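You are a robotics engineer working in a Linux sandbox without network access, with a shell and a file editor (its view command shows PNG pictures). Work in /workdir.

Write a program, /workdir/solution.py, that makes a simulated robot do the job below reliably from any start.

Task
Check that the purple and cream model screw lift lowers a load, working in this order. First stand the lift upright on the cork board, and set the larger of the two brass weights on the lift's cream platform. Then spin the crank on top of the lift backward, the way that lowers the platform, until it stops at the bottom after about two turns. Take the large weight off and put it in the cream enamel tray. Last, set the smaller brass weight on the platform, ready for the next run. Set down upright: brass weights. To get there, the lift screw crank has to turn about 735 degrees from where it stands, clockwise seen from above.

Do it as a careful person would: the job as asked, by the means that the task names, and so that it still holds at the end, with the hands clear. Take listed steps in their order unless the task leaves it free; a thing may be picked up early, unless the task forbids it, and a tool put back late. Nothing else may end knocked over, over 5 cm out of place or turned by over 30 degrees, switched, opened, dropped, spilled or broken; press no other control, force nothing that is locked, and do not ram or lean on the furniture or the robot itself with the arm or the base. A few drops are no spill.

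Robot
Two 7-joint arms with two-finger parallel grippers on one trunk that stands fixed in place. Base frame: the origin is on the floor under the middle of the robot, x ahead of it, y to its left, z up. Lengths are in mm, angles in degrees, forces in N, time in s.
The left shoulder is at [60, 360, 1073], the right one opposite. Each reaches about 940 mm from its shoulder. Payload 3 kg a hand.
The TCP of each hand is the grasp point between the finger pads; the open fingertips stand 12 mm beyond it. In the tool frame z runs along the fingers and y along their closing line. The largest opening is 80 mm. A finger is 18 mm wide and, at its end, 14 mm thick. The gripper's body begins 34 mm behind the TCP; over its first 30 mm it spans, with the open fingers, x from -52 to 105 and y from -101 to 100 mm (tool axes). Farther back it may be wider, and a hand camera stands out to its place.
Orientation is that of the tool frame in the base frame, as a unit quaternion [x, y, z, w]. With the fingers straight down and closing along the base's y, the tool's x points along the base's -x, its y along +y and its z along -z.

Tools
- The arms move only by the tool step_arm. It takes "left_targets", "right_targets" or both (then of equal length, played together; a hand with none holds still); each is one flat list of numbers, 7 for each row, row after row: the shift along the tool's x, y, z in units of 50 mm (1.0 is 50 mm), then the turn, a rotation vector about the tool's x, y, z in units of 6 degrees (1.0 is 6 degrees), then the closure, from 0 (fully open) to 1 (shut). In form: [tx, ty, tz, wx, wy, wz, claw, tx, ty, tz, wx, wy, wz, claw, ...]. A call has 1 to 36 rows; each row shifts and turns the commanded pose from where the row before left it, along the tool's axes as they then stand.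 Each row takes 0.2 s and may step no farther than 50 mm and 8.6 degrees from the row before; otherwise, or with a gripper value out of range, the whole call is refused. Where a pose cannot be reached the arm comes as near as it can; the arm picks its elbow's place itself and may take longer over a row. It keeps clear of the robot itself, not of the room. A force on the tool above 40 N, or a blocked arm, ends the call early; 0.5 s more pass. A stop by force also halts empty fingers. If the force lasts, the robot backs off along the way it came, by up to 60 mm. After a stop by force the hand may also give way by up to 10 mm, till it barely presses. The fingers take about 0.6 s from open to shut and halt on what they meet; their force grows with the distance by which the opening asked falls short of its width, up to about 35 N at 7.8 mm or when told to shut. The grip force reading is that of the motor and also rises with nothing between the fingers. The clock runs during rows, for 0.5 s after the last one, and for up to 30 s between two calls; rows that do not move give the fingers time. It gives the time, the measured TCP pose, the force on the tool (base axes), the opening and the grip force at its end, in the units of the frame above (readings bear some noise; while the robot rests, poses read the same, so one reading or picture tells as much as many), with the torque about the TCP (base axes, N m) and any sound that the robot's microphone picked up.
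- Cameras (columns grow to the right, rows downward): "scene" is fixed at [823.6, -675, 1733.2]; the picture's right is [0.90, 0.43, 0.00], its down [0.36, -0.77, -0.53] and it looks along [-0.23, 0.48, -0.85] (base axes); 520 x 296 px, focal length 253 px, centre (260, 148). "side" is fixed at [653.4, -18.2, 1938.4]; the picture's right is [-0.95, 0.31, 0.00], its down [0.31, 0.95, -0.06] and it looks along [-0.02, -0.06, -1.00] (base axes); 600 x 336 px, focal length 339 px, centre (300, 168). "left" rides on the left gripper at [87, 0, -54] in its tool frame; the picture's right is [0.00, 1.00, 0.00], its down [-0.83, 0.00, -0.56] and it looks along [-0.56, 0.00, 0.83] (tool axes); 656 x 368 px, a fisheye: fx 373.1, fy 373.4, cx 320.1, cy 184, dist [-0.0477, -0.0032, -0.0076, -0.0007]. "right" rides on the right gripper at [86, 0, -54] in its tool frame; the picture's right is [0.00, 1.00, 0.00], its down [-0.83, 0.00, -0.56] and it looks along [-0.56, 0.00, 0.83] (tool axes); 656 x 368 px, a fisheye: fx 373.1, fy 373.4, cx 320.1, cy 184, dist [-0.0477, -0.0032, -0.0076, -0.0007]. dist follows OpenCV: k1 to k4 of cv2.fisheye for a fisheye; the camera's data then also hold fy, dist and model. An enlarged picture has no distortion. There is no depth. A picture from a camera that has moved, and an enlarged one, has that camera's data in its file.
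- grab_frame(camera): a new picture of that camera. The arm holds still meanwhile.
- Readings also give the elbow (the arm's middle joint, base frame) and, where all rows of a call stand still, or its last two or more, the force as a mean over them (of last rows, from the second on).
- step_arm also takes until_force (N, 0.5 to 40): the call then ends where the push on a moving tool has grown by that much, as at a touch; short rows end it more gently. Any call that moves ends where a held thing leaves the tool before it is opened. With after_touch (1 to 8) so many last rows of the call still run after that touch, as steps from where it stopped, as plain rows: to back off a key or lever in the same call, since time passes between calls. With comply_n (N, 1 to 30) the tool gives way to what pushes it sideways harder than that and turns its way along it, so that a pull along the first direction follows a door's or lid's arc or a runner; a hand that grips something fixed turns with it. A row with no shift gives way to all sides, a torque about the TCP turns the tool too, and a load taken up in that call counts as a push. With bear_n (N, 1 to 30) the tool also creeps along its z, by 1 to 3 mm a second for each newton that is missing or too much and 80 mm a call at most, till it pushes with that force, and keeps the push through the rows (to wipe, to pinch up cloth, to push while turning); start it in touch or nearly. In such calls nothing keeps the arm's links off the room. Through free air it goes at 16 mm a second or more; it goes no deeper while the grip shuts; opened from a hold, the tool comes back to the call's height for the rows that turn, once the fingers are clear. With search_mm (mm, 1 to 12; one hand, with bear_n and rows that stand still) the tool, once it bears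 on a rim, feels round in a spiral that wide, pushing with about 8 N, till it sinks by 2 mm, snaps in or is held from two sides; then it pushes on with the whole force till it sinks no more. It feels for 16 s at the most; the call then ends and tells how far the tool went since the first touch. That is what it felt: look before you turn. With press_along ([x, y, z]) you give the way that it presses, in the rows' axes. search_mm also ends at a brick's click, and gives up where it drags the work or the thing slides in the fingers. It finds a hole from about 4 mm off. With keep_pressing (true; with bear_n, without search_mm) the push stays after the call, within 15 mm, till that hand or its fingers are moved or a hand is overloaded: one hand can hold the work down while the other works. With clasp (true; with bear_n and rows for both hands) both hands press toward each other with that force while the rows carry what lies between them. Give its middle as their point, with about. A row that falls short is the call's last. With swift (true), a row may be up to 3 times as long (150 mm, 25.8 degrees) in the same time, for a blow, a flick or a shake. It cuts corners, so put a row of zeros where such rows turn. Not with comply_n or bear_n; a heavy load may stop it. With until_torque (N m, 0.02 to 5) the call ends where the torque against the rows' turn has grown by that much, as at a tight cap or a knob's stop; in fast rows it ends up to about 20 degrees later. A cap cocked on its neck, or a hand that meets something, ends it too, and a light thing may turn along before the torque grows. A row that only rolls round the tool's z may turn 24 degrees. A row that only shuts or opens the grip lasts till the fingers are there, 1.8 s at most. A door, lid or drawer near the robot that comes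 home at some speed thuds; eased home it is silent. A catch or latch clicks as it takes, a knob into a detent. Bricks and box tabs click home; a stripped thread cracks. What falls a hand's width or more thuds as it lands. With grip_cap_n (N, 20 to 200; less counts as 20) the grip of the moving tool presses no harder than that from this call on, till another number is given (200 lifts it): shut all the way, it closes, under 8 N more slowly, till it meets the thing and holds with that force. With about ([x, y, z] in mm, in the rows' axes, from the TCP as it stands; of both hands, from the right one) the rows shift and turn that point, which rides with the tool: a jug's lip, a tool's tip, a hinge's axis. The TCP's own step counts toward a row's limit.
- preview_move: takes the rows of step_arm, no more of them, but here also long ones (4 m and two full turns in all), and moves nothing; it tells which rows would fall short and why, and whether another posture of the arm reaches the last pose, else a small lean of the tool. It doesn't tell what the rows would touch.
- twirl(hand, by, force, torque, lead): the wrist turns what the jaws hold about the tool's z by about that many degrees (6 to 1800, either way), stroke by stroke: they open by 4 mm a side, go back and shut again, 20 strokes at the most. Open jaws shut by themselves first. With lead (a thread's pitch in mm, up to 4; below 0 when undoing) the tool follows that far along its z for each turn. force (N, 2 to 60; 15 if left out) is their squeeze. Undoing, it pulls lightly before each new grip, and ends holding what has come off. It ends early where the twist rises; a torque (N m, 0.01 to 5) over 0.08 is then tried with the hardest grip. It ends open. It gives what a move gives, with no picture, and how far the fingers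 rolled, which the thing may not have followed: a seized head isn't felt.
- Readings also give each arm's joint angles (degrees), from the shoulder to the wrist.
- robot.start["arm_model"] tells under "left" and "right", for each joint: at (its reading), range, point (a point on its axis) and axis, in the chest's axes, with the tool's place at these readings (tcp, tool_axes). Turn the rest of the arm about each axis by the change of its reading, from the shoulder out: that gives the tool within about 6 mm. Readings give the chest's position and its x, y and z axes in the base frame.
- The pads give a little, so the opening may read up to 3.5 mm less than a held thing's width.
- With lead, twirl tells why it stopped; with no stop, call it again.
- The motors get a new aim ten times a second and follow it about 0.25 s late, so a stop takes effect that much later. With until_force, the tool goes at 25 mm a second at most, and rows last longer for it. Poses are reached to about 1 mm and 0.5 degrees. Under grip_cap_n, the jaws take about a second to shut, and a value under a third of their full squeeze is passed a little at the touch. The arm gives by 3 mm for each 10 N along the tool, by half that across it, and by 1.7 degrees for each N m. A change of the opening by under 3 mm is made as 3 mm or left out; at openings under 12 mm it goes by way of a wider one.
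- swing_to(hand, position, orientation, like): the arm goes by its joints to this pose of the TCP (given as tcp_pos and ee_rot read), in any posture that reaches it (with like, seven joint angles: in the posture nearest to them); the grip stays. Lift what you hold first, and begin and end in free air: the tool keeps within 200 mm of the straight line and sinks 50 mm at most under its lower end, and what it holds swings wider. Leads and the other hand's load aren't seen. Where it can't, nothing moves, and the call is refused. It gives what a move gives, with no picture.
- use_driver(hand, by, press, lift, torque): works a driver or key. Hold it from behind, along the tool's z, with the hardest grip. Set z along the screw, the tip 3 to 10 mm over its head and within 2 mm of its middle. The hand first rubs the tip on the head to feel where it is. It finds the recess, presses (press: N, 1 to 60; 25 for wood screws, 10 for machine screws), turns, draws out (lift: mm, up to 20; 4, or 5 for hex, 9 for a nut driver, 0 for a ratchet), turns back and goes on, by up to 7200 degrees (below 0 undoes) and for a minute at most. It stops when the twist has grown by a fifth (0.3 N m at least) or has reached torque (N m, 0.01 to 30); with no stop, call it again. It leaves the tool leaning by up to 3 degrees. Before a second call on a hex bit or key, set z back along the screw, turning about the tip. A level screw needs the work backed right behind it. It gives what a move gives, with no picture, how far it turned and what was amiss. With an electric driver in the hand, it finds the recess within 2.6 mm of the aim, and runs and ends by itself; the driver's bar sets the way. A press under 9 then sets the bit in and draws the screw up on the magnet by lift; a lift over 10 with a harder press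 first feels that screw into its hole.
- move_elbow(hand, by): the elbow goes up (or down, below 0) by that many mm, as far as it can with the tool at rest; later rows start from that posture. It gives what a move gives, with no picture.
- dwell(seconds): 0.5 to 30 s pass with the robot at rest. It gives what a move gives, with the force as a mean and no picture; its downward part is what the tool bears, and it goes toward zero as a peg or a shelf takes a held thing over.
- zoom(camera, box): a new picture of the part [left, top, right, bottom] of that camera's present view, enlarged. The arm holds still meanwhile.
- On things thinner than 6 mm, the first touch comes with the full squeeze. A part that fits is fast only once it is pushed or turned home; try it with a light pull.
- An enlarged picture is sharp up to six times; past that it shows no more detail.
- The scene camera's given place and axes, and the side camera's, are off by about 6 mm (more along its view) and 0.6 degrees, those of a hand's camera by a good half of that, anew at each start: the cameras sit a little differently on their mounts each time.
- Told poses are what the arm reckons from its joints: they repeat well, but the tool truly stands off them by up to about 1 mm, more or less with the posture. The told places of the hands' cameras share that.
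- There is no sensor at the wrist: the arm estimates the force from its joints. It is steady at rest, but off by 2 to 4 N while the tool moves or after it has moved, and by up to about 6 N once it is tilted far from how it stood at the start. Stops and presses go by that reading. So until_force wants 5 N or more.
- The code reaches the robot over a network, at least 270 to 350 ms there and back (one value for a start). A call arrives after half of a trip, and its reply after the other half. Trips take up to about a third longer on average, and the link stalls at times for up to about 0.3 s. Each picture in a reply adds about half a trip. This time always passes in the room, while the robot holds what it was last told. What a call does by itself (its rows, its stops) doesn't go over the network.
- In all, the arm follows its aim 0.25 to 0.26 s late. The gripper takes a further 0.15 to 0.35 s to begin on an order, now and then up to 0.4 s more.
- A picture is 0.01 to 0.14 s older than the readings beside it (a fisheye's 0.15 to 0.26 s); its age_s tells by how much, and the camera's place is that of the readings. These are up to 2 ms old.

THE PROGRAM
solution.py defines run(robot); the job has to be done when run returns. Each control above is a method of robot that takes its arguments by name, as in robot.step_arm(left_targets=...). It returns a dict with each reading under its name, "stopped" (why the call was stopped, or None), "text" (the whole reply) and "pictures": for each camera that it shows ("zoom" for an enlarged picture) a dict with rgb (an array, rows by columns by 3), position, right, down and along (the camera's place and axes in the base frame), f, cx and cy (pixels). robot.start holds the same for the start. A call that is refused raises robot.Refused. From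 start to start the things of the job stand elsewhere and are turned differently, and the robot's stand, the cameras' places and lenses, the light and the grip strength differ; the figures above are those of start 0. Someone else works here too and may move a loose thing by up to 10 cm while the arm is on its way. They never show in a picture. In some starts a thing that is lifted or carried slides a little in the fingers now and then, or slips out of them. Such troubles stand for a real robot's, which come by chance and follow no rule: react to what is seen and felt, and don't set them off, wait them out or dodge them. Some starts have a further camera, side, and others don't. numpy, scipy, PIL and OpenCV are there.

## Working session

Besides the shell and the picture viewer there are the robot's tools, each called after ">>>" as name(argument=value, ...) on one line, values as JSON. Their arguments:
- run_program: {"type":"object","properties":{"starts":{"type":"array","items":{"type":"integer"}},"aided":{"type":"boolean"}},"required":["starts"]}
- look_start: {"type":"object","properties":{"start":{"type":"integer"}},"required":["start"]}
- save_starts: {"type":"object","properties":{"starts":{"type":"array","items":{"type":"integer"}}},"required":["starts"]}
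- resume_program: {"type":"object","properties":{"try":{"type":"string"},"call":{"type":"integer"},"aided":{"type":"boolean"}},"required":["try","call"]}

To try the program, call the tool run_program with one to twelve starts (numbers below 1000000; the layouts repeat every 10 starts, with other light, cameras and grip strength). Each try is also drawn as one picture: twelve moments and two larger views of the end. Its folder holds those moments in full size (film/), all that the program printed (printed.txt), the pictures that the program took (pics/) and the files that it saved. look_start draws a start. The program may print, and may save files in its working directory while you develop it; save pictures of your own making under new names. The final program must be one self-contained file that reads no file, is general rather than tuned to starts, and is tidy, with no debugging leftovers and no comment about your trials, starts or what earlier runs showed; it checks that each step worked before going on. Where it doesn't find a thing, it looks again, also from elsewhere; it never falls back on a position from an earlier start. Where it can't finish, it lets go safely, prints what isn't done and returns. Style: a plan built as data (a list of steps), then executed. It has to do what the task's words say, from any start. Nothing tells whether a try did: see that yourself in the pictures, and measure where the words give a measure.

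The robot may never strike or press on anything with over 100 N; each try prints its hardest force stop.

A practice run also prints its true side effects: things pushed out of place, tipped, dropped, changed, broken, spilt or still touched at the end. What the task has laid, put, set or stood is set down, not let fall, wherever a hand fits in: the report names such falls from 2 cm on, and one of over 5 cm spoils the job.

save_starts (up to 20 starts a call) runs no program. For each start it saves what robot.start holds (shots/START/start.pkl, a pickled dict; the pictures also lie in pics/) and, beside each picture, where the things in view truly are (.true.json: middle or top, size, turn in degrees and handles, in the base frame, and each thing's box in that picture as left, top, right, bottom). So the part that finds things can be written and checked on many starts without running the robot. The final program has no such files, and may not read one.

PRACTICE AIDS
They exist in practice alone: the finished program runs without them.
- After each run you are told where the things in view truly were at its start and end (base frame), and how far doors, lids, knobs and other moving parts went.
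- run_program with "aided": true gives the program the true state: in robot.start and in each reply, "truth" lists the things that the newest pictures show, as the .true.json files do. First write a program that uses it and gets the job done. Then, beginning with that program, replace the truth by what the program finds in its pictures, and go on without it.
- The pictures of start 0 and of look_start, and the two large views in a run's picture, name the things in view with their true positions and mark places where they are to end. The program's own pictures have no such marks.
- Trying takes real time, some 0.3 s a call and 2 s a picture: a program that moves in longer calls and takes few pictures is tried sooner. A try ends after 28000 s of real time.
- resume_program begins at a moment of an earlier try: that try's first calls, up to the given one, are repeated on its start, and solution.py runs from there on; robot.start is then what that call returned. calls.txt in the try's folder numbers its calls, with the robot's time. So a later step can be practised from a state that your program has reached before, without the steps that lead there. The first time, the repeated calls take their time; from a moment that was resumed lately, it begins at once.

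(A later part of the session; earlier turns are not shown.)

>>> run_program(starts=[9,12,13,14,15,16,17,18,20,21], aided=true)

```text
start 9: the program ran to its end; ended at 473 s after 233 calls; force stops 0; side effects: none; picture: runs/007_start9/film.png
truly, at the start (base frame, mm): model screw lift middle [644.0, 172.0, 831.0], turned 28.0 degrees; cork work board top [847.0, -45.0, 768.0], turned 11.0 degrees; large brass weight middle [608.0, -285.0, 780.0], turned -22.0 degrees; lift deck top [649.0, 162.0, 798.0], turned 28.0 degrees; lift screw crank middle [637.0, 214.0, 878.0], turned to 734.8 degrees (shut 0.0, open 2160.0); enamel parts tray top [728.0, -329.0, 763.0], turned 70.0 degrees; small brass weight middle [637.0, 17.0, 778.0], turned -72.0 degrees; lift platform middle [638.0, 183.0, 797.0], slid to 16.3 (shut 0.0, open 49.0); enamel parts tray middle [728.0, -329.0, 772.0], turned 72.0 degrees
truly, at the end (base frame, mm): model screw lift middle [808.0, -37.0, 839.0], turned -83.0 degrees; cork work board top [847.0, -45.0, 768.0], turned 11.0 degrees; large brass weight middle [727.0, -330.0, 784.0], turned -28.0 degrees; lift deck top [797.0, -38.0, 789.0], turned -83.0 degrees; lift screw crank middle [846.0, -46.0, 886.0], turned to -0.0 degrees (shut 0.0, open 2160.0); enamel parts tray top [728.0, -329.0, 763.0], turned 70.0 degrees; small brass weight middle [793.0, -39.0, 807.0], turned -98.0 degrees; enamel parts tray middle [728.0, -329.0, 772.0], turned 72.0 degrees
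truly, parts that move: lift screw crank turns from 0 (shut) to 2160 (open) degrees: 734.8 at the start, 0 to 735.3 on the way, -0 at the end; lift platform slides from 0 (shut) to 49 (open) mm: 16.3 at the start, -0 to 16.3 on the way, -0 at the end; electric motor shaft turns from 0 (shut) to 360 (open) degrees: 0 at the start, 0 to 0 on the way, 0 at the end; electric motor reversing lever turns from 0 (shut) to 28 (open) degrees: 0 at the start, 0 to 0 on the way, 0 at the end; outer terminal nut turns from 0 (shut) to 360 (open) degrees: -0 at the start, -0 to -0 on the way, -0 at the end; inner terminal nut turns from 0 (shut) to 360 (open) degrees: 0 at the start, 0 to 0 on the way, 0 at the end; outer terminal nut neck slides from 0 (shut) to 1 (open) mm: 0 at the start, 0 to 0 on the way, 0 at the end; smooth black clockwork motor drive shaft turns from 0 (shut) to 360 (open) degrees: 0 at the start, 0 to 0 on the way, 0 at the end
Setback in 'set the large weight on the platform': the large weight is no longer where it was
All steps are done.

start 12: the program ran to its end; ended at 480 s after 243 calls; force stops 1, the hardest at 40 N; side effects: none; picture: runs/007_start12/film.png
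truly, at the start (base frame, mm): model screw lift middle [660.0, 90.0, 831.0], turned -87.0 degrees; cork work board top [850.0, -100.0, 768.0], turned -91.0 degrees; large brass weight middle [791.0, -277.0, 780.0], turned -164.0 degrees; lift deck top [649.0, 89.0, 798.0], turned -87.0 degrees; lift screw crank middle [701.0, 79.0, 878.0], turned to 734.8 degrees (shut 0.0, open 2160.0); enamel parts tray top [717.0, -442.0, 763.0], turned -3.0 degrees; small brass weight middle [720.0, -83.0, 778.0], turned -60.0 degrees; lift platform middle [673.0, 91.0, 797.0], slid to 16.3 (shut 0.0, open 49.0); enamel parts tray middle [717.0, -442.0, 772.0], turned -1.0 degrees
truly, at the end (base frame, mm): model screw lift middle [849.0, -112.0, 839.0], turned -42.0 degrees; cork work board top [850.0, -100.0, 768.0], turned -91.0 degrees; large brass weight middle [716.0, -441.0, 784.0], turned -127.0 degrees; lift deck top [841.0, -120.0, 789.0], turned -42.0 degrees; lift screw crank middle [884.0, -93.0, 886.0], turned to -0.0 degrees (shut 0.0, open 2160.0); enamel parts tray top [717.0, -442.0, 763.0], turned -3.0 degrees; small brass weight middle [841.0, -122.0, 807.0], turned -30.0 degrees; enamel parts tray middle [717.0, -442.0, 772.0], turned -1.0 degrees
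truly, parts that move: lift screw crank turns from 0 (shut) to 2160 (open) degrees: 734.8 at the start, -0 to 735.7 on the way, -0 at the end; lift platform slides from 0 (shut) to 49 (open) mm: 16.3 at the start, -0 to 16.3 on the way, -0 at the end; electric motor shaft turns from 0 (shut) to 360 (open) degrees: 0 at the start, 0 to 0 on the way, 0 at the end; electric motor reversing lever turns from 0 (shut) to 28 (open) degrees: 0 at the start, 0 to 0 on the way, 0 at the end; outer terminal nut neck slides from 0 (shut) to 1 (open) mm: 0 at the start, 0 to 0 on the way, 0 at the end; outer terminal nut turns from 0 (shut) to 360 (open) degrees: -0 at the start, -0 to -0 on the way, -0 at the end; inner terminal nut neck slides from 0 (shut) to 1 (open) mm: 0 at the start, 0 to 0 on the way, 0 at the end; nickel motor reversing lever turns from 0 (shut) to 24 (open) degrees: -0 at the start, -0 to -0 on the way, -0 at the end
Setback in 'stand the lift on the cork board': the lift is no longer where it was
Setback in 'set the small weight on the platform': the small weight is no longer where it was
All steps are done.

start 13: the program ran to its end; ended at 431 s after 212 calls; force stops 0; side effects: none; picture: runs/007_start13/film.png
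truly, at the start (base frame, mm): model screw lift middle [676.0, 264.0, 831.0], turned 125.0 degrees; cork work board top [689.0, -26.0, 768.0], turned -175.0 degrees; large brass weight middle [638.0, -477.0, 780.0], turned -139.0 degrees; lift deck top [685.0, 270.0, 798.0], turned 125.0 degrees; lift screw crank middle [635.0, 251.0, 878.0], turned to 734.8 degrees (shut 0.0, open 2160.0); enamel parts tray top [766.0, -295.0, 763.0], turned -140.0 degrees; small brass weight middle [497.0, -158.0, 778.0], turned -141.0 degrees; lift platform middle [665.0, 256.0, 797.0], slid to 16.3 (shut 0.0, open 49.0); enamel parts tray middle [766.0, -295.0, 772.0], turned -138.0 degrees; cork work board middle [689.0, -26.0, 764.0], turned -174.0 degrees; electric motor shaft middle [834.0, 293.0, 792.0], turned to 0.0 degrees (shut 0.0, open 360.0); electric motor reversing lever middle [842.0, 221.0, 799.0], turned to 0.0 degrees (shut 0.0, open 28.0); electric motor middle [847.0, 265.0, 792.0], turned -90.0 degrees; medium perforated strip middle [765.0, 450.0, 761.0], turned -86.0 degrees; nickel motor reversing lever middle [949.0, 270.0, 856.0], turned to -0.0 degrees (shut 0.0, open 24.0); nickel motor brake lever middle [927.0, 279.0, 808.0], turned to -0.0 degrees (shut 0.0, open 20.0)
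truly, at the end (base frame, mm): model screw lift middle [673.0, -30.0, 839.0], turned -13.0 degrees; cork work board top [689.0, -26.0, 768.0], turned -175.0 degrees; large brass weight middle [767.0, -298.0, 784.0], turned -157.0 degrees; lift deck top [671.0, -40.0, 789.0], turned -13.0 degrees; lift screw crank middle [695.0, 3.0, 886.0], turned to -0.0 degrees (shut 0.0, open 2160.0); enamel parts tray top [766.0, -295.0, 763.0], turned -140.0 degrees; small brass weight middle [671.0, -45.0, 807.0], turned -90.0 degrees; enamel parts tray middle [766.0, -295.0, 772.0], turned -138.0 degrees; medium perforated strip middle [765.0, 450.0, 761.0], turned -86.0 degrees
truly, parts that move: lift screw crank turns from 0 (shut) to 2160 (open) degrees: 734.8 at the start, -0 to 734.8 on the way, -0 at the end; lift platform slides from 0 (shut) to 49 (open) mm: 16.3 at the start, -0 to 16.3 on the way, -0 at the end; electric motor shaft turns from 0 (shut) to 360 (open) degrees: 0 at the start, 0 to 0 on the way, 0 at the end; electric motor reversing lever turns from 0 (shut) to 28 (open) degrees: 0 at the start, 0 to 0 on the way, 0 at the end; nickel motor reversing lever turns from 0 (shut) to 24 (open) degrees: -0 at the start, -0 to -0 on the way, -0 at the end; nickel motor brake lever turns from 0 (shut) to 20 (open) degrees: -0 at the start, -0 to -0 on the way, -0 at the end; tachometer spindle turns from 0 (shut) to 360 (open) degrees: -0 at the start, -0 to -0 on the way, -0 at the end; outer terminal nut turns from 0 (shut) to 360 (open) degrees: -0 at the start, -0 to -0 on the way, -0 at the end
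All steps are done.

start 14: the program ran to its end; ended at 473 s after 241 calls; force stops 0; side effects: weight tipped; picture: runs/007_start14/film.png
truly, at the start (base frame, mm): model screw lift middle [762.0, 252.0, 831.0], turned -19.0 degrees; cork work board top [808.0, 2.0, 768.0], turned -85.0 degrees; large brass weight middle [554.0, -161.0, 780.0], turned 54.0 degrees; lift deck top [758.0, 241.0, 798.0], turned -19.0 degrees; lift screw crank middle [788.0, 286.0, 878.0], turned to 734.8 degrees (shut 0.0, open 2160.0); enamel parts tray top [630.0, -424.0, 763.0], turned 126.0 degrees; small brass weight middle [614.0, 37.0, 778.0], turned 155.0 degrees; lift platform middle [766.0, 264.0, 797.0], slid to 16.3 (shut 0.0, open 49.0); medium perforated strip middle [815.0, 450.0, 761.0], turned -86.0 degrees; electric motor shaft middle [884.0, 293.0, 792.0], turned to 0.0 degrees (shut 0.0, open 360.0); electric motor middle [897.0, 265.0, 792.0], turned -90.0 degrees; electric motor reversing lever middle [892.0, 221.0, 799.0], turned to 0.0 degrees (shut 0.0, open 28.0)
truly, at the end (base frame, mm): model screw lift middle [801.0, 4.0, 839.0], turned -93.0 degrees; cork work board top [808.0, 2.0, 768.0], turned -85.0 degrees; large brass weight middle [681.0, -361.0, 776.0], turned -8.0 degrees; lift deck top [790.0, 5.0, 789.0], turned -93.0 degrees; lift screw crank middle [837.0, -11.0, 886.0], turned to -0.0 degrees (shut 0.0, open 2160.0); enamel parts tray top [623.0, -434.0, 763.0], turned 131.0 degrees; small brass weight middle [614.0, 37.0, 778.0], turned 155.0 degrees; enamel parts tray middle [623.0, -434.0, 772.0], turned 133.0 degrees
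truly, parts that move: lift screw crank turns from 0 (shut) to 2160 (open) degrees: 734.8 at the start, 0 to 734.8 on the way, -0 at the end; lift platform slides from 0 (shut) to 49 (open) mm: 16.3 at the start, -0 to 16.3 on the way, -0 at the end; electric motor shaft turns from 0 (shut) to 360 (open) degrees: 0 at the start, 0 to 0 on the way, 0 at the end; electric motor reversing lever turns from 0 (shut) to 28 (open) degrees: 0 at the start, 0 to 0 on the way, 0 at the end; nickel motor reversing lever turns from 0 (shut) to 24 (open) degrees: -0 at the start, -0 to -0 on the way, -0 at the end; nickel motor brake lever turns from 0 (shut) to 20 (open) degrees: -0 at the start, -0 to -0 on the way, -0 at the end; outer terminal nut turns from 0 (shut) to 360 (open) degrees: -0 at the start, -0 to -0 on the way, -0 at the end; outer terminal nut neck slides from 0 (shut) to 1 (open) mm: 0 at the start, 0 to 0 on the way, 0 at the end
Setback in 'crank the platform down to its stop': the fingers did not close on the crank's knob
Setback in 'put the large weight in the tray': the large weight has slid in the fingers
Setback in 'put the large weight in the tray': the right hand did not arrive (stopped in row 10 (right hand): the held thing left the tool; the commanded pose is now the measured one)
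Setback in 'put the large weight in the tray': the large weight lies on its side
Setback in 'put the large weight in the tray': the large weight lies on its side
Setback in 'put the large weight in the tray': the large weight lies on its side
Setback in 'put the large weight in the tray': the large weight lies on its side
Setback in 'put the large weight in the tray': the large weight lies on its side
Not done: put the large weight in the tray; see that the lift is still on the board; set the small weight on the platform

start 15: the program ran to its end; ended at 413 s after 214 calls; force stops 0; side effects: none; picture: runs/007_start15/film.png
truly, at the start (base frame, mm): model screw lift middle [678.0, 186.0, 831.0], turned -145.0 degrees; cork work board top [799.0, -39.0, 768.0], turned -174.0 degrees; large brass weight middle [613.0, -132.0, 780.0], turned 143.0 degrees; lift deck top [672.0, 195.0, 798.0], turned -145.0 degrees; lift screw crank middle [690.0, 145.0, 878.0], turned to 734.8 degrees (shut 0.0, open 2160.0); enamel parts tray top [657.0, -418.0, 763.0], turned 113.0 degrees; small brass weight middle [556.0, -33.0, 778.0], turned -83.0 degrees; lift platform middle [685.0, 175.0, 797.0], slid to 16.3 (shut 0.0, open 49.0); electric motor reversing lever middle [842.0, 271.0, 799.0], turned to 0.0 degrees (shut 0.0, open 28.0); electric motor shaft middle [834.0, 343.0, 792.0], turned to 0.0 degrees (shut 0.0, open 360.0); electric motor middle [847.0, 315.0, 792.0], turned -90.0 degrees; nickel motor reversing lever middle [949.0, 320.0, 856.0], turned to -0.0 degrees (shut 0.0, open 24.0); medium perforated strip middle [765.0, 500.0, 761.0], turned -86.0 degrees; nickel motor brake lever middle [927.0, 329.0, 808.0], turned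 to -0.0 degrees (shut 0.0, open 20.0); cork work board middle [799.0, -39.0, 764.0], turned -173.0 degrees; brown motor brake lever middle [935.0, 396.0, 808.0], turned to -0.0 degrees (shut 0.0, open 20.0)
truly, at the end (base frame, mm): model screw lift middle [781.0, -41.0, 839.0], turned -17.0 degrees; cork work board top [799.0, -39.0, 768.0], turned -174.0 degrees; large brass weight middle [657.0, -419.0, 784.0], turned 104.0 degrees; lift deck top [777.0, -52.0, 789.0], turned -17.0 degrees; lift screw crank middle [805.0, -10.0, 886.0], turned to 0.0 degrees (shut 0.0, open 2160.0); enamel parts tray top [657.0, -418.0, 763.0], turned 113.0 degrees; small brass weight middle [777.0, -54.0, 807.0], turned -45.0 degrees; enamel parts tray middle [657.0, -418.0, 772.0], turned 115.0 degrees
truly, parts that move: lift screw crank turns from 0 (shut) to 2160 (open) degrees: 734.8 at the start, -0 to 735.9 on the way, 0 at the end; lift platform slides from 0 (shut) to 49 (open) mm: 16.3 at the start, -0 to 16.4 on the way, 0 at the end; electric motor reversing lever turns from 0 (shut) to 28 (open) degrees: 0 at the start, 0 to 0 on the way, 0 at the end; electric motor shaft turns from 0 (shut) to 360 (open) degrees: 0 at the start, 0 to 0 on the way, 0 at the end; nickel motor reversing lever turns from 0 (shut) to 24 (open) degrees: -0 at the start, -0 to -0 on the way, -0 at the end; nickel motor brake lever turns from 0 (shut) to 20 (open) degrees: -0 at the start, -0 to -0 on the way, -0 at the end; brown motor brake lever turns from 0 (shut) to 20 (open) degrees: -0 at the start, -0 to -0 on the way, -0 at the end; smooth black clockwork motor drive shaft turns from 0 (shut) to 360 (open) degrees: 0 at the start, 0 to 0 on the way, 0 at the end
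All steps are done.

start 16: the program ran to its end; ended at 435 s after 215 calls; force stops 0; side effects: none; picture: runs/007_start16/film.png
truly, at the start (base frame, mm): model screw lift middle [574.0, 268.0, 831.0], turned -59.0 degrees; cork work board top [760.0, -13.0, 768.0], turned -84.0 degrees; large brass weight middle [612.0, -297.0, 780.0], turned 75.0 degrees; lift deck top [565.0, 262.0, 798.0], turned -59.0 degrees; lift screw crank middle [616.0, 277.0, 878.0], turned to 734.8 degrees (shut 0.0, open 2160.0); enamel parts tray top [636.0, -398.0, 763.0], turned -173.0 degrees; small brass weight middle [604.0, -129.0, 778.0], turned 64.0 degrees; lift platform middle [585.0, 275.0, 797.0], slid to 16.3 (shut 0.0, open 49.0); cork work board middle [760.0, -13.0, 764.0], turned -83.0 degrees
truly, at the end (base frame, mm): model screw lift middle [763.0, 8.0, 839.0], turned -93.0 degrees; cork work board top [760.0, -13.0, 768.0], turned -84.0 degrees; large brass weight middle [636.0, -399.0, 784.0], turned -167.0 degrees; lift deck top [752.0, 9.0, 789.0], turned -93.0 degrees; lift screw crank middle [800.0, -7.0, 886.0], turned to -0.0 degrees (shut 0.0, open 2160.0); enamel parts tray top [636.0, -398.0, 763.0], turned -173.0 degrees; small brass weight middle [750.0, 8.0, 807.0], turned 37.0 degrees; enamel parts tray middle [636.0, -398.0, 772.0], turned -171.0 degrees; medium perforated strip middle [765.0, 450.0, 761.0], turned -86.0 degrees
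truly, parts that move: lift screw crank turns from 0 (shut) to 2160 (open) degrees: 734.8 at the start, -0 to 736.3 on the way, -0 at the end; lift platform slides from 0 (shut) to 49 (open) mm: 16.3 at the start, -0 to 16.4 on the way, -0 at the end; electric motor reversing lever turns from 0 (shut) to 28 (open) degrees: 0 at the start, 0 to 0 on the way, 0 at the end; electric motor shaft turns from 0 (shut) to 360 (open) degrees: 0 at the start, 0 to 0 on the way, 0 at the end; outer terminal nut turns from 0 (shut) to 360 (open) degrees: -0 at the start, -0 to -0 on the way, -0 at the end; outer terminal nut neck slides from 0 (shut) to 1 (open) mm: 0 at the start, 0 to 0 on the way, 0 at the end; smooth black clockwork motor drive shaft turns from 0 (shut) to 360 (open) degrees: 0 at the start, 0 to 0 on the way, 0 at the end; inner terminal nut turns from 0 (shut) to 360 (open) degrees: 0 at the start, 0 to 0 on the way, 0 at the end
All steps are done.

start 17: the program ran to its end; ended at 418 s after 212 calls; force stops 0; side effects: none; picture: runs/007_start17/film.png
truly, at the start (base frame, mm): model screw lift middle [653.0, 229.0, 831.0], turned -65.0 degrees; cork work board top [736.0, -59.0, 768.0], turned 86.0 degrees; large brass weight middle [777.0, -244.0, 780.0], turned -37.0 degrees; lift deck top [643.0, 224.0, 798.0], turned -65.0 degrees; lift screw crank middle [695.0, 234.0, 878.0], turned to 734.8 degrees (shut 0.0, open 2160.0); enamel parts tray top [667.0, -409.0, 763.0], turned -50.0 degrees; small brass weight middle [560.0, -42.0, 778.0], turned -88.0 degrees; lift platform middle [665.0, 234.0, 797.0], slid to 16.3 (shut 0.0, open 49.0); enamel parts tray middle [667.0, -409.0, 772.0], turned -48.0 degrees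; cork work board middle [736.0, -59.0, 764.0], turned 87.0 degrees
truly, at the end (base frame, mm): model screw lift middle [737.0, -57.0, 839.0], turned -12.0 degrees; cork work board top [736.0, -59.0, 768.0], turned 86.0 degrees; large brass weight middle [667.0, -408.0, 784.0], turned -18.0 degrees; lift deck top [734.0, -68.0, 789.0], turned -12.0 degrees; lift screw crank middle [758.0, -24.0, 886.0], turned to -0.0 degrees (shut 0.0, open 2160.0); enamel parts tray top [667.0, -409.0, 763.0], turned -50.0 degrees; small brass weight middle [734.0, -71.0, 807.0], turned -41.0 degrees; enamel parts tray middle [667.0, -409.0, 772.0], turned -48.0 degrees
truly, parts that move: lift screw crank turns from 0 (shut) to 2160 (open) degrees: 734.8 at the start, -0 to 735.1 on the way, -0 at the end; lift platform slides from 0 (shut) to 49 (open) mm: 16.3 at the start, -0 to 16.3 on the way, -0 at the end; electric motor reversing lever turns from 0 (shut) to 28 (open) degrees: 0 at the start, 0 to 0 on the way, 0 at the end; outer terminal nut turns from 0 (shut) to 360 (open) degrees: -0 at the start, -0 to -0 on the way, -0 at the end; outer terminal nut neck slides from 0 (shut) to 1 (open) mm: 0 at the start, 0 to 0 on the way, 0 at the end; electric motor shaft turns from 0 (shut) to 360 (open) degrees: 0 at the start, 0 to 0 on the way, 0 at the end; nickel motor reversing lever turns from 0 (shut) to 24 (open) degrees: -0 at the start, -0 to -0 on the way, -0 at the end; inner terminal nut turns from 0 (shut) to 360 (open) degrees: 0 at the start, 0 to 0 on the way, 0 at the end
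All steps are done.

start 18: the program ran to its end; ended at 463 s after 232 calls; force stops 0; side effects: none; picture: runs/007_start18/film.png
truly, at the start (base frame, mm): model screw lift middle [669.0, 314.0, 831.0], turned -79.0 degrees; cork work board top [796.0, -114.0, 768.0], turned 100.0 degrees; large brass weight middle [710.0, -418.0, 780.0], turned 98.0 degrees; lift deck top [658.0, 312.0, 798.0], turned -79.0 degrees; lift screw crank middle [711.0, 309.0, 878.0], turned to 734.8 degrees (shut 0.0, open 2160.0); enamel parts tray top [851.0, -323.0, 763.0], turned -174.0 degrees; small brass weight middle [674.0, -282.0, 778.0], turned -68.0 degrees; lift platform middle [682.0, 316.0, 797.0], slid to 16.3 (shut 0.0, open 49.0); cork work board middle [796.0, -114.0, 764.0], turned 101.0 degrees; enamel parts tray middle [851.0, -323.0, 772.0], turned -172.0 degrees; electric motor shaft middle [884.0, 243.0, 792.0], turned to 0.0 degrees (shut 0.0, open 360.0); medium perforated strip middle [815.0, 400.0, 761.0], turned -86.0 degrees; electric motor reversing lever middle [892.0, 171.0, 799.0], turned to 0.0 degrees (shut 0.0, open 28.0); electric motor middle [896.0, 215.0, 792.0], turned -90.0 degrees
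truly, at the end (base frame, mm): model screw lift middle [782.0, -88.0, 839.0], turned -68.0 degrees; cork work board top [796.0, -114.0, 768.0], turned 100.0 degrees; large brass weight middle [851.0, -320.0, 784.0], turned 179.0 degrees; lift deck top [772.0, -92.0, 789.0], turned -68.0 degrees; lift screw crank middle [821.0, -87.0, 886.0], turned to -0.0 degrees (shut 0.0, open 2160.0); enamel parts tray top [851.0, -323.0, 763.0], turned -174.0 degrees; small brass weight middle [769.0, -91.0, 807.0], turned -67.0 degrees
truly, parts that move: lift screw crank turns from 0 (shut) to 2160 (open) degrees: 734.8 at the start, -0 to 734.8 on the way, -0 at the end; lift platform slides from 0 (shut) to 49 (open) mm: 16.3 at the start, -0 to 16.3 on the way, -0 at the end; electric motor shaft turns from 0 (shut) to 360 (open) degrees: 0 at the start, 0 to 0 on the way, 0 at the end; electric motor reversing lever turns from 0 (shut) to 28 (open) degrees: 0 at the start, 0 to 0 on the way, 0 at the end; nickel motor reversing lever turns from 0 (shut) to 24 (open) degrees: -0 at the start, -0 to -0 on the way, -0 at the end; nickel motor brake lever turns from 0 (shut) to 20 (open) degrees: -0 at the start, -0 to -0 on the way, -0 at the end; outer terminal nut turns from 0 (shut) to 360 (open) degrees: -0 at the start, -0 to -0 on the way, -0 at the end; smooth black clockwork motor drive shaft turns from 0 (shut) to 360 (open) degrees: 0 at the start, 0 to 0 on the way, 0 at the end
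Setback in 'set the small weight on the platform': the small weight has slipped in the fingers
All steps are done.

start 20: the program ran to its end; ended at 418 s after 213 calls; force stops 0; side effects: none; picture: runs/007_start20/film.png
truly, at the start (base frame, mm): model screw lift middle [710.0, 232.0, 831.0], turned -76.0 degrees; cork work board top [672.0, -121.0, 768.0], turned 75.0 degrees; large brass weight middle [619.0, -361.0, 780.0], turned 64.0 degrees; lift deck top [699.0, 229.0, 798.0], turned -76.0 degrees; lift screw crank middle [753.0, 229.0, 878.0], turned to 734.8 degrees (shut 0.0, open 2160.0); enamel parts tray top [808.0, -458.0, 763.0], turned -84.0 degrees; small brass weight middle [716.0, 86.0, 778.0], turned -66.0 degrees; lift platform middle [723.0, 235.0, 797.0], slid to 16.3 (shut 0.0, open 49.0); cork work board middle [672.0, -121.0, 764.0], turned 76.0 degrees
truly, at the end (base frame, mm): model screw lift middle [667.0, -116.0, 839.0], turned -101.0 degrees; cork work board top [672.0, -121.0, 768.0], turned 75.0 degrees; large brass weight middle [809.0, -459.0, 784.0], turned 60.0 degrees; lift deck top [656.0, -114.0, 789.0], turned -101.0 degrees; lift screw crank middle [701.0, -136.0, 886.0], turned to -0.0 degrees (shut 0.0, open 2160.0); enamel parts tray top [808.0, -458.0, 763.0], turned -84.0 degrees; small brass weight middle [654.0, -113.0, 807.0], turned -86.0 degrees
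truly, parts that move: lift screw crank turns from 0 (shut) to 2160 (open) degrees: 734.8 at the start, -0 to 734.8 on the way, -0 at the end; lift platform slides from 0 (shut) to 49 (open) mm: 16.3 at the start, -0 to 16.3 on the way, -0 at the end; electric motor reversing lever turns from 0 (shut) to 28 (open) degrees: 0 at the start, 0 to 0 on the way, 0 at the end; outer terminal nut turns from 0 (shut) to 360 (open) degrees: -0 at the start, -0 to -0 on the way, -0 at the end; outer terminal nut neck slides from 0 (shut) to 1 (open) mm: 0 at the start, 0 to 0 on the way, 0 at the end; electric motor shaft turns from 0 (shut) to 360 (open) degrees: 0 at the start, 0 to 0 on the way, 0 at the end; inner terminal nut turns from 0 (shut) to 360 (open) degrees: 0 at the start, 0 to 0 on the way, 0 at the end; inner terminal nut neck slides from 0 (shut) to 1 (open) mm: 0 at the start, 0 to 0 on the way, 0 at the end
All steps are done.

start 21: the program ran to its end; ended at 422 s after 212 calls; force stops 0; side effects: none; picture: runs/007_start21/film.png
truly, at the start (base frame, mm): model screw lift middle [661.0, 183.0, 831.0], turned 31.0 degrees; cork work board top [796.0, -77.0, 768.0], turned 3.0 degrees; large brass weight middle [602.0, -414.0, 780.0], turned 102.0 degrees; lift deck top [667.0, 173.0, 798.0], turned 31.0 degrees; lift screw crank middle [651.0, 224.0, 878.0], turned to 734.8 degrees (shut 0.0, open 2160.0); enamel parts tray top [863.0, -316.0, 763.0], turned -77.0 degrees; small brass weight middle [717.0, -253.0, 778.0], turned 30.0 degrees; lift platform middle [654.0, 194.0, 797.0], slid to 16.3 (shut 0.0, open 49.0); medium perforated strip middle [815.0, 400.0, 761.0], turned -86.0 degrees; electric motor middle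 [897.0, 215.0, 792.0], turned -90.0 degrees; electric motor reversing lever middle [892.0, 171.0, 799.0], turned to 0.0 degrees (shut 0.0, open 28.0)
truly, at the end (base frame, mm): model screw lift middle [782.0, -77.0, 839.0], turned -19.0 degrees; cork work board top [796.0, -77.0, 768.0], turned 3.0 degrees; large brass weight middle [867.0, -318.0, 784.0], turned 113.0 degrees; lift deck top [778.0, -87.0, 789.0], turned -19.0 degrees; lift screw crank middle [807.0, -46.0, 886.0], turned to -0.0 degrees (shut 0.0, open 2160.0); enamel parts tray top [863.0, -316.0, 763.0], turned -77.0 degrees; small brass weight middle [778.0, -91.0, 807.0], turned 93.0 degrees
truly, parts that move: lift screw crank turns from 0 (shut) to 2160 (open) degrees: 734.8 at the start, -0 to 734.8 on the way, -0 at the end; lift platform slides from 0 (shut) to 49 (open) mm: 16.3 at the start, -0 to 16.3 on the way, -0 at the end; electric motor reversing lever turns from 0 (shut) to 28 (open) degrees: 0 at the start, 0 to 0 on the way, 0 at the end; outer terminal nut turns from 0 (shut) to 360 (open) degrees: -0 at the start, -0 to -0 on the way, -0 at the end; outer terminal nut neck slides from 0 (shut) to 1 (open) mm: 0 at the start, 0 to 0 on the way, 0 at the end; electric motor shaft turns from 0 (shut) to 360 (open) degrees: 0 at the start, 0 to 0 on the way, 0 at the end; inner terminal nut turns from 0 (shut) to 360 (open) degrees: 0 at the start, 0 to 0 on the way, 0 at the end; inner terminal nut neck slides from 0 (shut) to 1 (open) mm: 0 at the start, 0 to 0 on the way, 0 at the end
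All steps are done.
```

```bash
cd /workdir; cat > dev/lg.sh <<'EOF'
#!/bin/bash
# lg.sh run from to
awk -v a=$2 -v b=$3 '{n=substr($0,2,3)+0; if (n>=a && n<=b) print}' runs/$1/log.txt | grep -v "    sight \|fit_lift\|route ->" | cut -c1-${4:-210}
EOF
chmod +x dev/lg.sh; grep -n PRINT runs/007_start14/log.txt | cut -c1-120; dev/lg.sh 007_start14 140 215
```

```text
119:[120  238.3] PRINT Setback in 'crank the platform down to its stop': the fingers did not close on the crank's knob
162:[170  338.5] PRINT Setback in 'put the large weight in the tray': the large weight has slid in the fingers
186:[194  389.7] PRINT Setback in 'put the large weight in the tray': the right hand did not arrive (stopped in row 10 (
191:[209  417.0] PRINT Setback in 'put the large weight in the tray': the large weight lies on its side
196:[215  426.7] PRINT Setback in 'put the large weight in the tray': the large weight lies on its side
201:[221  436.1] PRINT Setback in 'put the large weight in the tray': the large weight lies on its side
206:[227  445.8] PRINT Setback in 'put the large weight in the tray': the large weight lies on its side
211:[233  456.6] PRINT Setback in 'put the large weight in the tray': the large weight lies on its side
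216:[239  467.6] PRINT Not done: put the large weight in the tray; see that the lift is still on the board; set the smal
[140  283.1]    TRUTH crank 34.5
[144  288.9]   crank_travel -> 35.00 
[144  288.9]   find  right lift -> ([800.5  -1.1 764.1] -84.1) 
[146  295.4]    arm right 4 {'until_force': 10} stop: - [859.7, -23.3, 936.3] F [0.7, 1.6, 2.9] o 40.0 J [ 39  58 -27  66  85  31 -79] 
[147  297.4]    arm right 3 {} stop: - [859.3, -23.0, 935.1] F [0.4, 0.9, 3.5] o 11.6 J [ 39  59 -27  66  85  31 -80] 
[148  300.2]    TRUTH model screw lift [801.0, -2.0, 839.0] -> [801.0, 4.0, 839.0] -92.0 tilt 0
[148  300.2]    TRUTH large brass weight [787.0, -4.0, 811.0] -> [786.0, 5.0, 810.0] 30.0 tilt 0
[148  300.2]    TRUTH crank 0.0
[152  305.8]   crank_travel -> 2.00 
[152  305.8]   find  right lift -> ([800.3   5.  763.9] -92.7) 
[152  305.8] perform  [put the large weight in the tray   [large weight ] 7]
[155  311.1]   find  right tray -> ([ 628.6 -423.6  755.9] 128.0) 
[159  319.4]   find  right large weight -> ([785.1   5.2 785.6] 0.0) 1.7s
[159  319.4]   transfers -> [22.7, 24.0] 
[160  319.4] carry  large weight T22.7 right g([ 0.  0. 18.] 0.0 27.0) take([785.1   5.2 803.6] 2.7 27.0) put([ 628.6 -423.6  776.9] 21.6 27.0) z824
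[162  326.0]   confirm large weight 0.60 [0. 0. 0.]
[163  329.7]    arm right 4 {'until_force': 10} stop: - [760.0, 4.6, 852.0] F [-0.2, 0.6, 4.2] o 52.0 J [ 69  69 -54  81  60  34   0] 
[164  329.7]   confirm large weight 0.64 [0. 0. 0.]
[165  333.2]    arm right 4 {'until_force': 10} stop: - [784.9, 5.1, 803.6] F [-1.9, -1.4, 3.7] o 52.0 J [ 63  77 -53  71  60  34   2] 
[166  333.2]   confirm large weight 0.82 [0. 0. 0.]
[167  335.6]    arm right 3 {} stop: - [784.8, 5.0, 803.6] F [-2.2, -1.8, 3.8] o 31.4 J [ 63  77 -53  71  60  34   2] 
[169  337.0]   sag large weight 0.70 [  0.   0. -22.]
[170  338.5] PRINT Setback in 'put the large weight in the tray': the large weight has slid in the fingers
[170  338.5] let_go 
[171  339.9]    arm right 36 {'until_force': 6.0} stop: stopped in row 3 (right hand): the force on the tool changed by as much as  [784.7, 5.3, 826.3] F [-1.0, -2.9, 3.7] o 31.0 J [ 64  74 -53  72  59  36   2]
[175  346.9]   find  right tray -> ([ 628.6 -423.6  755.9] 128.5) 
[180  357.3]   find  right large weight -> ([783.3   5.2 785.6] 0.0) 1.7s
[180  357.3]   transfers -> [21.7, 23.0] 
[181  357.3] carry  large weight T21.7 right g([ 0.  0. 18.] 0.0 27.0) take([783.3   5.2 803.6] 2.8 27.0) put([ 628.6 -423.6  776.9] 21.6 27.0) z824
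[183  363.7]   confirm large weight 0.59 [0. 0. 0.]
[184  367.3]    arm right 4 {'until_force': 10} stop: - [758.2, 4.7, 851.9] F [-0.9, -0.5, 3.0] o 51.8 J [ 69  69 -54  81  60  34   0] 
[185  367.3]   confirm large weight 0.71 [0. 0. 0.]
[186  370.8]    arm right 4 {'until_force': 10} stop: - [782.7, 4.2, 803.7] F [-0.5, 0.2, 2.8] o 52.0 J [ 63  75 -51  71  59  34   2] 
[187  370.8]   confirm large weight 0.81 [0. 0. 0.]
[188  373.2]    arm right 3 {} stop: - [782.6, 4.6, 803.7] F [-0.6, 0.2, 2.4] o 31.4 J [ 63  75 -51  71  59  34   2] 
[189  374.6]    TRUTH large brass weight [785.0, 4.0, 810.0] -> [785.0, 5.0, 832.0] 29.0 tilt 0
[190  374.6]   sag large weight 0.75 [ 0.  0. -4.]
[191  380.1]    TRUTH large brass weight [786.0, 5.0, 832.0] -> [668.0, -211.0, 828.0] 39.0 tilt 1
[192  380.1]   sag large weight 0.92 [0. 0. 2.]
[193  383.1]    TRUTH large brass weight [668.0, -212.0, 828.0] -> [675.0, -360.0, 776.0] -9.0 tilt 90
[193  383.1]    TRUTH enamel parts tray.top [630.0, -424.0, 763.0] -> [623.0, -434.0, 763.0] 131.0 tilt None
[193  383.1]    TRUTH enamel parts tray [630.0, -424.0, 772.0] -> [623.0, -434.0, 772.0] 133.0 tilt 0
[193  383.1]    arm right 14 {} stop: stopped in row 10 (right hand): the held thing left the tool; the commanded [642.6, -350.5, 824.3] F [0.2, 2.1, 2.1] o 13.4 J [ 51  39 -46 124  98  27 -92] 
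[194  389.7]    TRUTH large brass weight [675.0, -360.0, 776.0] -> [681.0, -361.0, 776.0] -8.0 tilt 90
[194  389.7] PRINT Setback in 'put the large weight in the tray': the right hand did not arrive (stopped in row 10 (right hand): the held thing left the tool; the commanded pose is now the measured one)
[194  389.7] let_go 
[199  398.1]   find  right tray -> ([ 620.9 -433.6  755.9] 133.0) 
[209  417.0]   find  right large weight -> ([ 682.2 -353.5  755.9] -98.5) 5.4s
[209  417.0] PRINT Setback in 'put the large weight in the tray': the large weight lies on its side
[209  417.0] let_go 
[211  421.2]   find  right tray -> ([ 620.9 -433.6  755.9] 133.5) 
[215  426.7]   find  right large weight -> ([ 682.5 -353.2  755.9] -98.2) 1.7s
[215  426.7] PRINT Setback in 'put the large weight in the tray': the large weight lies on its side
[215  426.7] let_go 
```

```bash
cd /workdir; grep -n "PRINT\|stop: st" runs/007_start12/log.txt | cut -c1-260; echo; grep -n "PRINT" runs/007_start18/log.txt | cut -c1-160
```

```text
27:[ 21   43.2] PRINT Setback in 'stand the lift on the cork board': the lift is no longer where it was
53:[ 43   83.0]    arm left 14 {'until_force': 6.0} stop: stopped in row 13 (left hand): the force on the tool changed by as much as  [832.1, -73.2, 896.3] F [1.0, -2.2, -0.8] o 25.5 J [ 39  64 -15  61  11  14   6] 
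76:[ 70  134.2]    arm right 3 {} stop: stopped in row 1 (right hand): the force on the tool passed its limit at 40 [790.8, -278.2, 775.2] F [2.5, 0.5, -0.4] o 31.5 J [ 10  51  -2  98  13   5 -10] 
87:[ 79  148.1]    arm right 13 {'until_force': 6.0} stop: stopped in row 11 (right hand): the force on the tool changed by as much as [844.1, -135.1, 825.1] F [1.5, 0.5, 0.7] o 31.5 J [  9  58   9  76   3  21 -23] 
179:[180  364.4]    arm right 22 {'until_force': 6.0} stop: stopped in row 21 (right hand): the force on the tool changed by as much as [716.4, -441.7, 779.2] F [0.5, 1.1, 0.0] o 31.9 J [  19   53  -37   96   71   59 -128] 
203:[203  406.5] PRINT Setback in 'set the small weight on the platform': the small weight is no longer where it was
229:[233  460.3]    arm right 12 {'until_force': 6.0} stop: stopped in row 12 (right hand): the force on the tool changed by as much as [840.0, -123.1, 805.0] F [-0.5, -1.6, 1.0] o 24.7 J [ 37  67 -34  67  69  43 -70] 
235:[241  473.4] PRINT All steps are done.

195:[196  397.1] PRINT Setback in 'set the small weight on the platform': the small weight has slipped in the fingers
229:[230  457.1] PRINT All steps are done.
```

```bash
cd /workdir; dev/lg.sh 007_start12 55 73; echo ------; dev/lg.sh 007_start18 186 203; echo -----; dev/lg.sh 007_start14 112 128; grep -h "find  right lift\|find  left lift" runs/007_start14/log.txt | cut -c1-80
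```

```text
[ 58  110.8]   crank_travel -> 737.50 
[ 58  110.8]   find  right lift -> ([ 849.6 -121.   764.1] -22.4) 1.5s
[ 62  118.3]   find  right large weight -> ([ 791.  -276.8  756.1] 0.0) 1.6s
[ 62  118.3]   transfers -> [15.2, 18.5] 
[ 63  118.3] carry  large weight T15.2 right g([ 0.  0. 18.] 0.0 27.0) take([ 791.  -276.8  774.1] 6.5 27.0) put([ 843.8 -135.1  820.2] 32.0 27.0) z806
[ 65  124.4]   confirm large weight 0.83 [0. 0. 0.]
[ 66  128.2]    arm right 4 {'until_force': 10} stop: - [766.0, -280.1, 823.6] F [0.6, -0.4, 0.3] o 52.1 J [ 11  42  -3 108  13   4 -10] 
[ 67  128.2]   confirm large weight 0.82 [0. 0. 0.]
[ 68  132.0]    arm right 4 {'until_force': 10} stop: - [790.1, -276.6, 775.3] F [-1.4, -0.6, 4.0] o 52.1 J [ 10  51  -3  98  13   4 -10] 
[ 69  132.0]   confirm large weight 0.83 [0. 0. 0.]
[ 70  134.2]    arm right 3 {} stop: stopped in row 1 (right hand): the force on the tool passed its limit at 40 [790.8, -278.2, 775.2] F [2.5, 0.5, -0.4] o 31.5 J [ 10  51  -2  98  13   5 -10] 
[ 71  136.1]    TRUTH large brass weight [791.0, -278.0, 780.0] -> [791.0, -277.0, 797.0] -165.0 tilt 0
[ 72  136.1]   sag large weight 0.90 [ 0.  0. -4.]
[ 73  138.6]    TRUTH large brass weight [791.0, -277.0, 797.0] -> [784.0, -227.0, 807.0] -152.0 tilt 0
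------
[186  377.7]   find  right small weight -> ([ 672.3 -279.3  760.1] 0.0) 1.7s
[186  377.7]   transfers -> [11.1, 13.3] 
[187  377.7] carry  small weight T11.1 right g([ 0.  0. 18.] 0.0 27.0) take([ 672.3 -279.3  778.1] 7.5 27.0) put([767.  -91.4 807.8] 20.8 27.0) z810
[189  384.2]   confirm small weight 0.83 [0. 0. 0.]
[190  387.9]    arm right 4 {'until_force': 10} stop: - [647.9, -282.9, 827.0] F [0.9, -0.2, -2.0] o 44.6 J [ 24  31  -8 123  78  -1 -67] 
[191  387.9]   confirm small weight 0.79 [0. 0. 0.]
[192  391.6]    arm right 4 {'until_force': 10} stop: - [672.1, -279.3, 778.2] F [-1.4, 2.2, -1.0] o 44.6 J [ 20  40  -4 114  84  -3 -74] 
[193  391.6]   confirm small weight 0.86 [0. 0. 0.]
[194  394.5]    arm right 3 {} stop: - [672.0, -279.4, 778.2] F [-1.3, 2.6, -0.9] o 24.2 J [ 20  40  -4 114  84  -3 -74] 
[195  396.0]    TRUTH small brass weight [674.0, -280.0, 778.0] -> [667.0, -280.0, 778.0] -81.0 tilt 1
[196  397.1] PRINT Setback in 'set the small weight on the platform': the small weight has slipped in the fingers
[196  397.1] let_go 
[197  398.6]    TRUTH small brass weight [668.0, -281.0, 778.0] -> [667.0, -281.0, 778.0] -81.0 tilt 0
[197  398.6]    arm right 36 {'until_force': 6.0} stop: stopped in row 3 (right hand): the force on the tool changed by as much as  [672.1, -279.3, 800.5] F [-1.4, 1.7, -1.1] o 11.5 J [ 23  37  -7 117  78  -1 -
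[201  405.2]   crank_travel -> 1.50 
[201  405.2]   find  right lift -> ([781.2 -85.2 767.5] -68.5) 
-----
[112  221.2]    arm right 3 {} stop: - [822.9, -31.7, 936.0] F [0.0, 2.1, 3.2] o 11.4 J [ 22  48   2  78  70  25 -91] 
[113  224.2]    TRUTH crank 272.6
[117  229.9]   crank_travel -> 166.00 
[117  229.9]   find  right lift -> ([800.   -3.3 764.1] -82.6) 
[119  236.3]    arm right 4 {'until_force': 10} stop: - [840.9, 35.3, 935.7] F [-0.8, 0.9, 3.6] o 40.0 J [ 42  60 -25  63  82  30 -76] 
[120  238.3]    arm right 3 {} stop: - [840.8, 35.5, 935.7] F [-0.6, 0.8, 3.7] o 0.0 J [ 42  60 -25  63  82  30 -76] 
[120  238.3] PRINT Setback in 'crank the platform down to its stop': the fingers did not close on the crank's knob
[120  238.3] let_go 
[124  244.7]   crank_travel -> 274.00 
[124  244.7]   find  right lift -> ([799.7  -1.9 763.6] -82.5) 
[126  251.3]    arm right 4 {'until_force': 10} stop: - [802.5, -3.6, 935.6] F [0.1, 0.0, 3.8] o 39.5 J [ 40  48 -20  80  87  32 -93] 
[127  253.1]    TRUTH crank 270.5
[127  253.1]    arm right 3 {} stop: - [802.7, -3.7, 935.5] F [0.5, -0.4, 3.6] o 11.4 J [ 40  48 -20  80  87  32 -93] 
[128  255.9]    TRUTH crank 211.0
[ 12   26.4]   find  left lift -> ([762.5 251.7 760.9] -18.8) 
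[ 36   65.4]   find  left lift -> ([796.4 -10.  769.3] -74.2) 
[ 45   83.6]   find  right lift -> ([795.9  -8.1 763.9] -74.2) 1.6s
[ 71  128.7]   find  right lift -> ([795.9  -8.2 764.5] -74.2) 
[ 77  138.0]   find  right lift -> ([795.7  -7.5 764.3] -74.1) 
[ 97  184.0]   find  right lift -> ([799.5  -6.6 764. ] -79.6) 
[117  229.9]   find  right lift -> ([800.   -3.3 764.1] -82.6) 
[124  244.7]   find  right lift -> ([799.7  -1.9 763.6] -82.5) 
[144  288.9]   find  right lift -> ([800.5  -1.1 764.1] -84.1) 
[152  305.8]   find  right lift -> ([800.3   5.  763.9] -92.7) 
```

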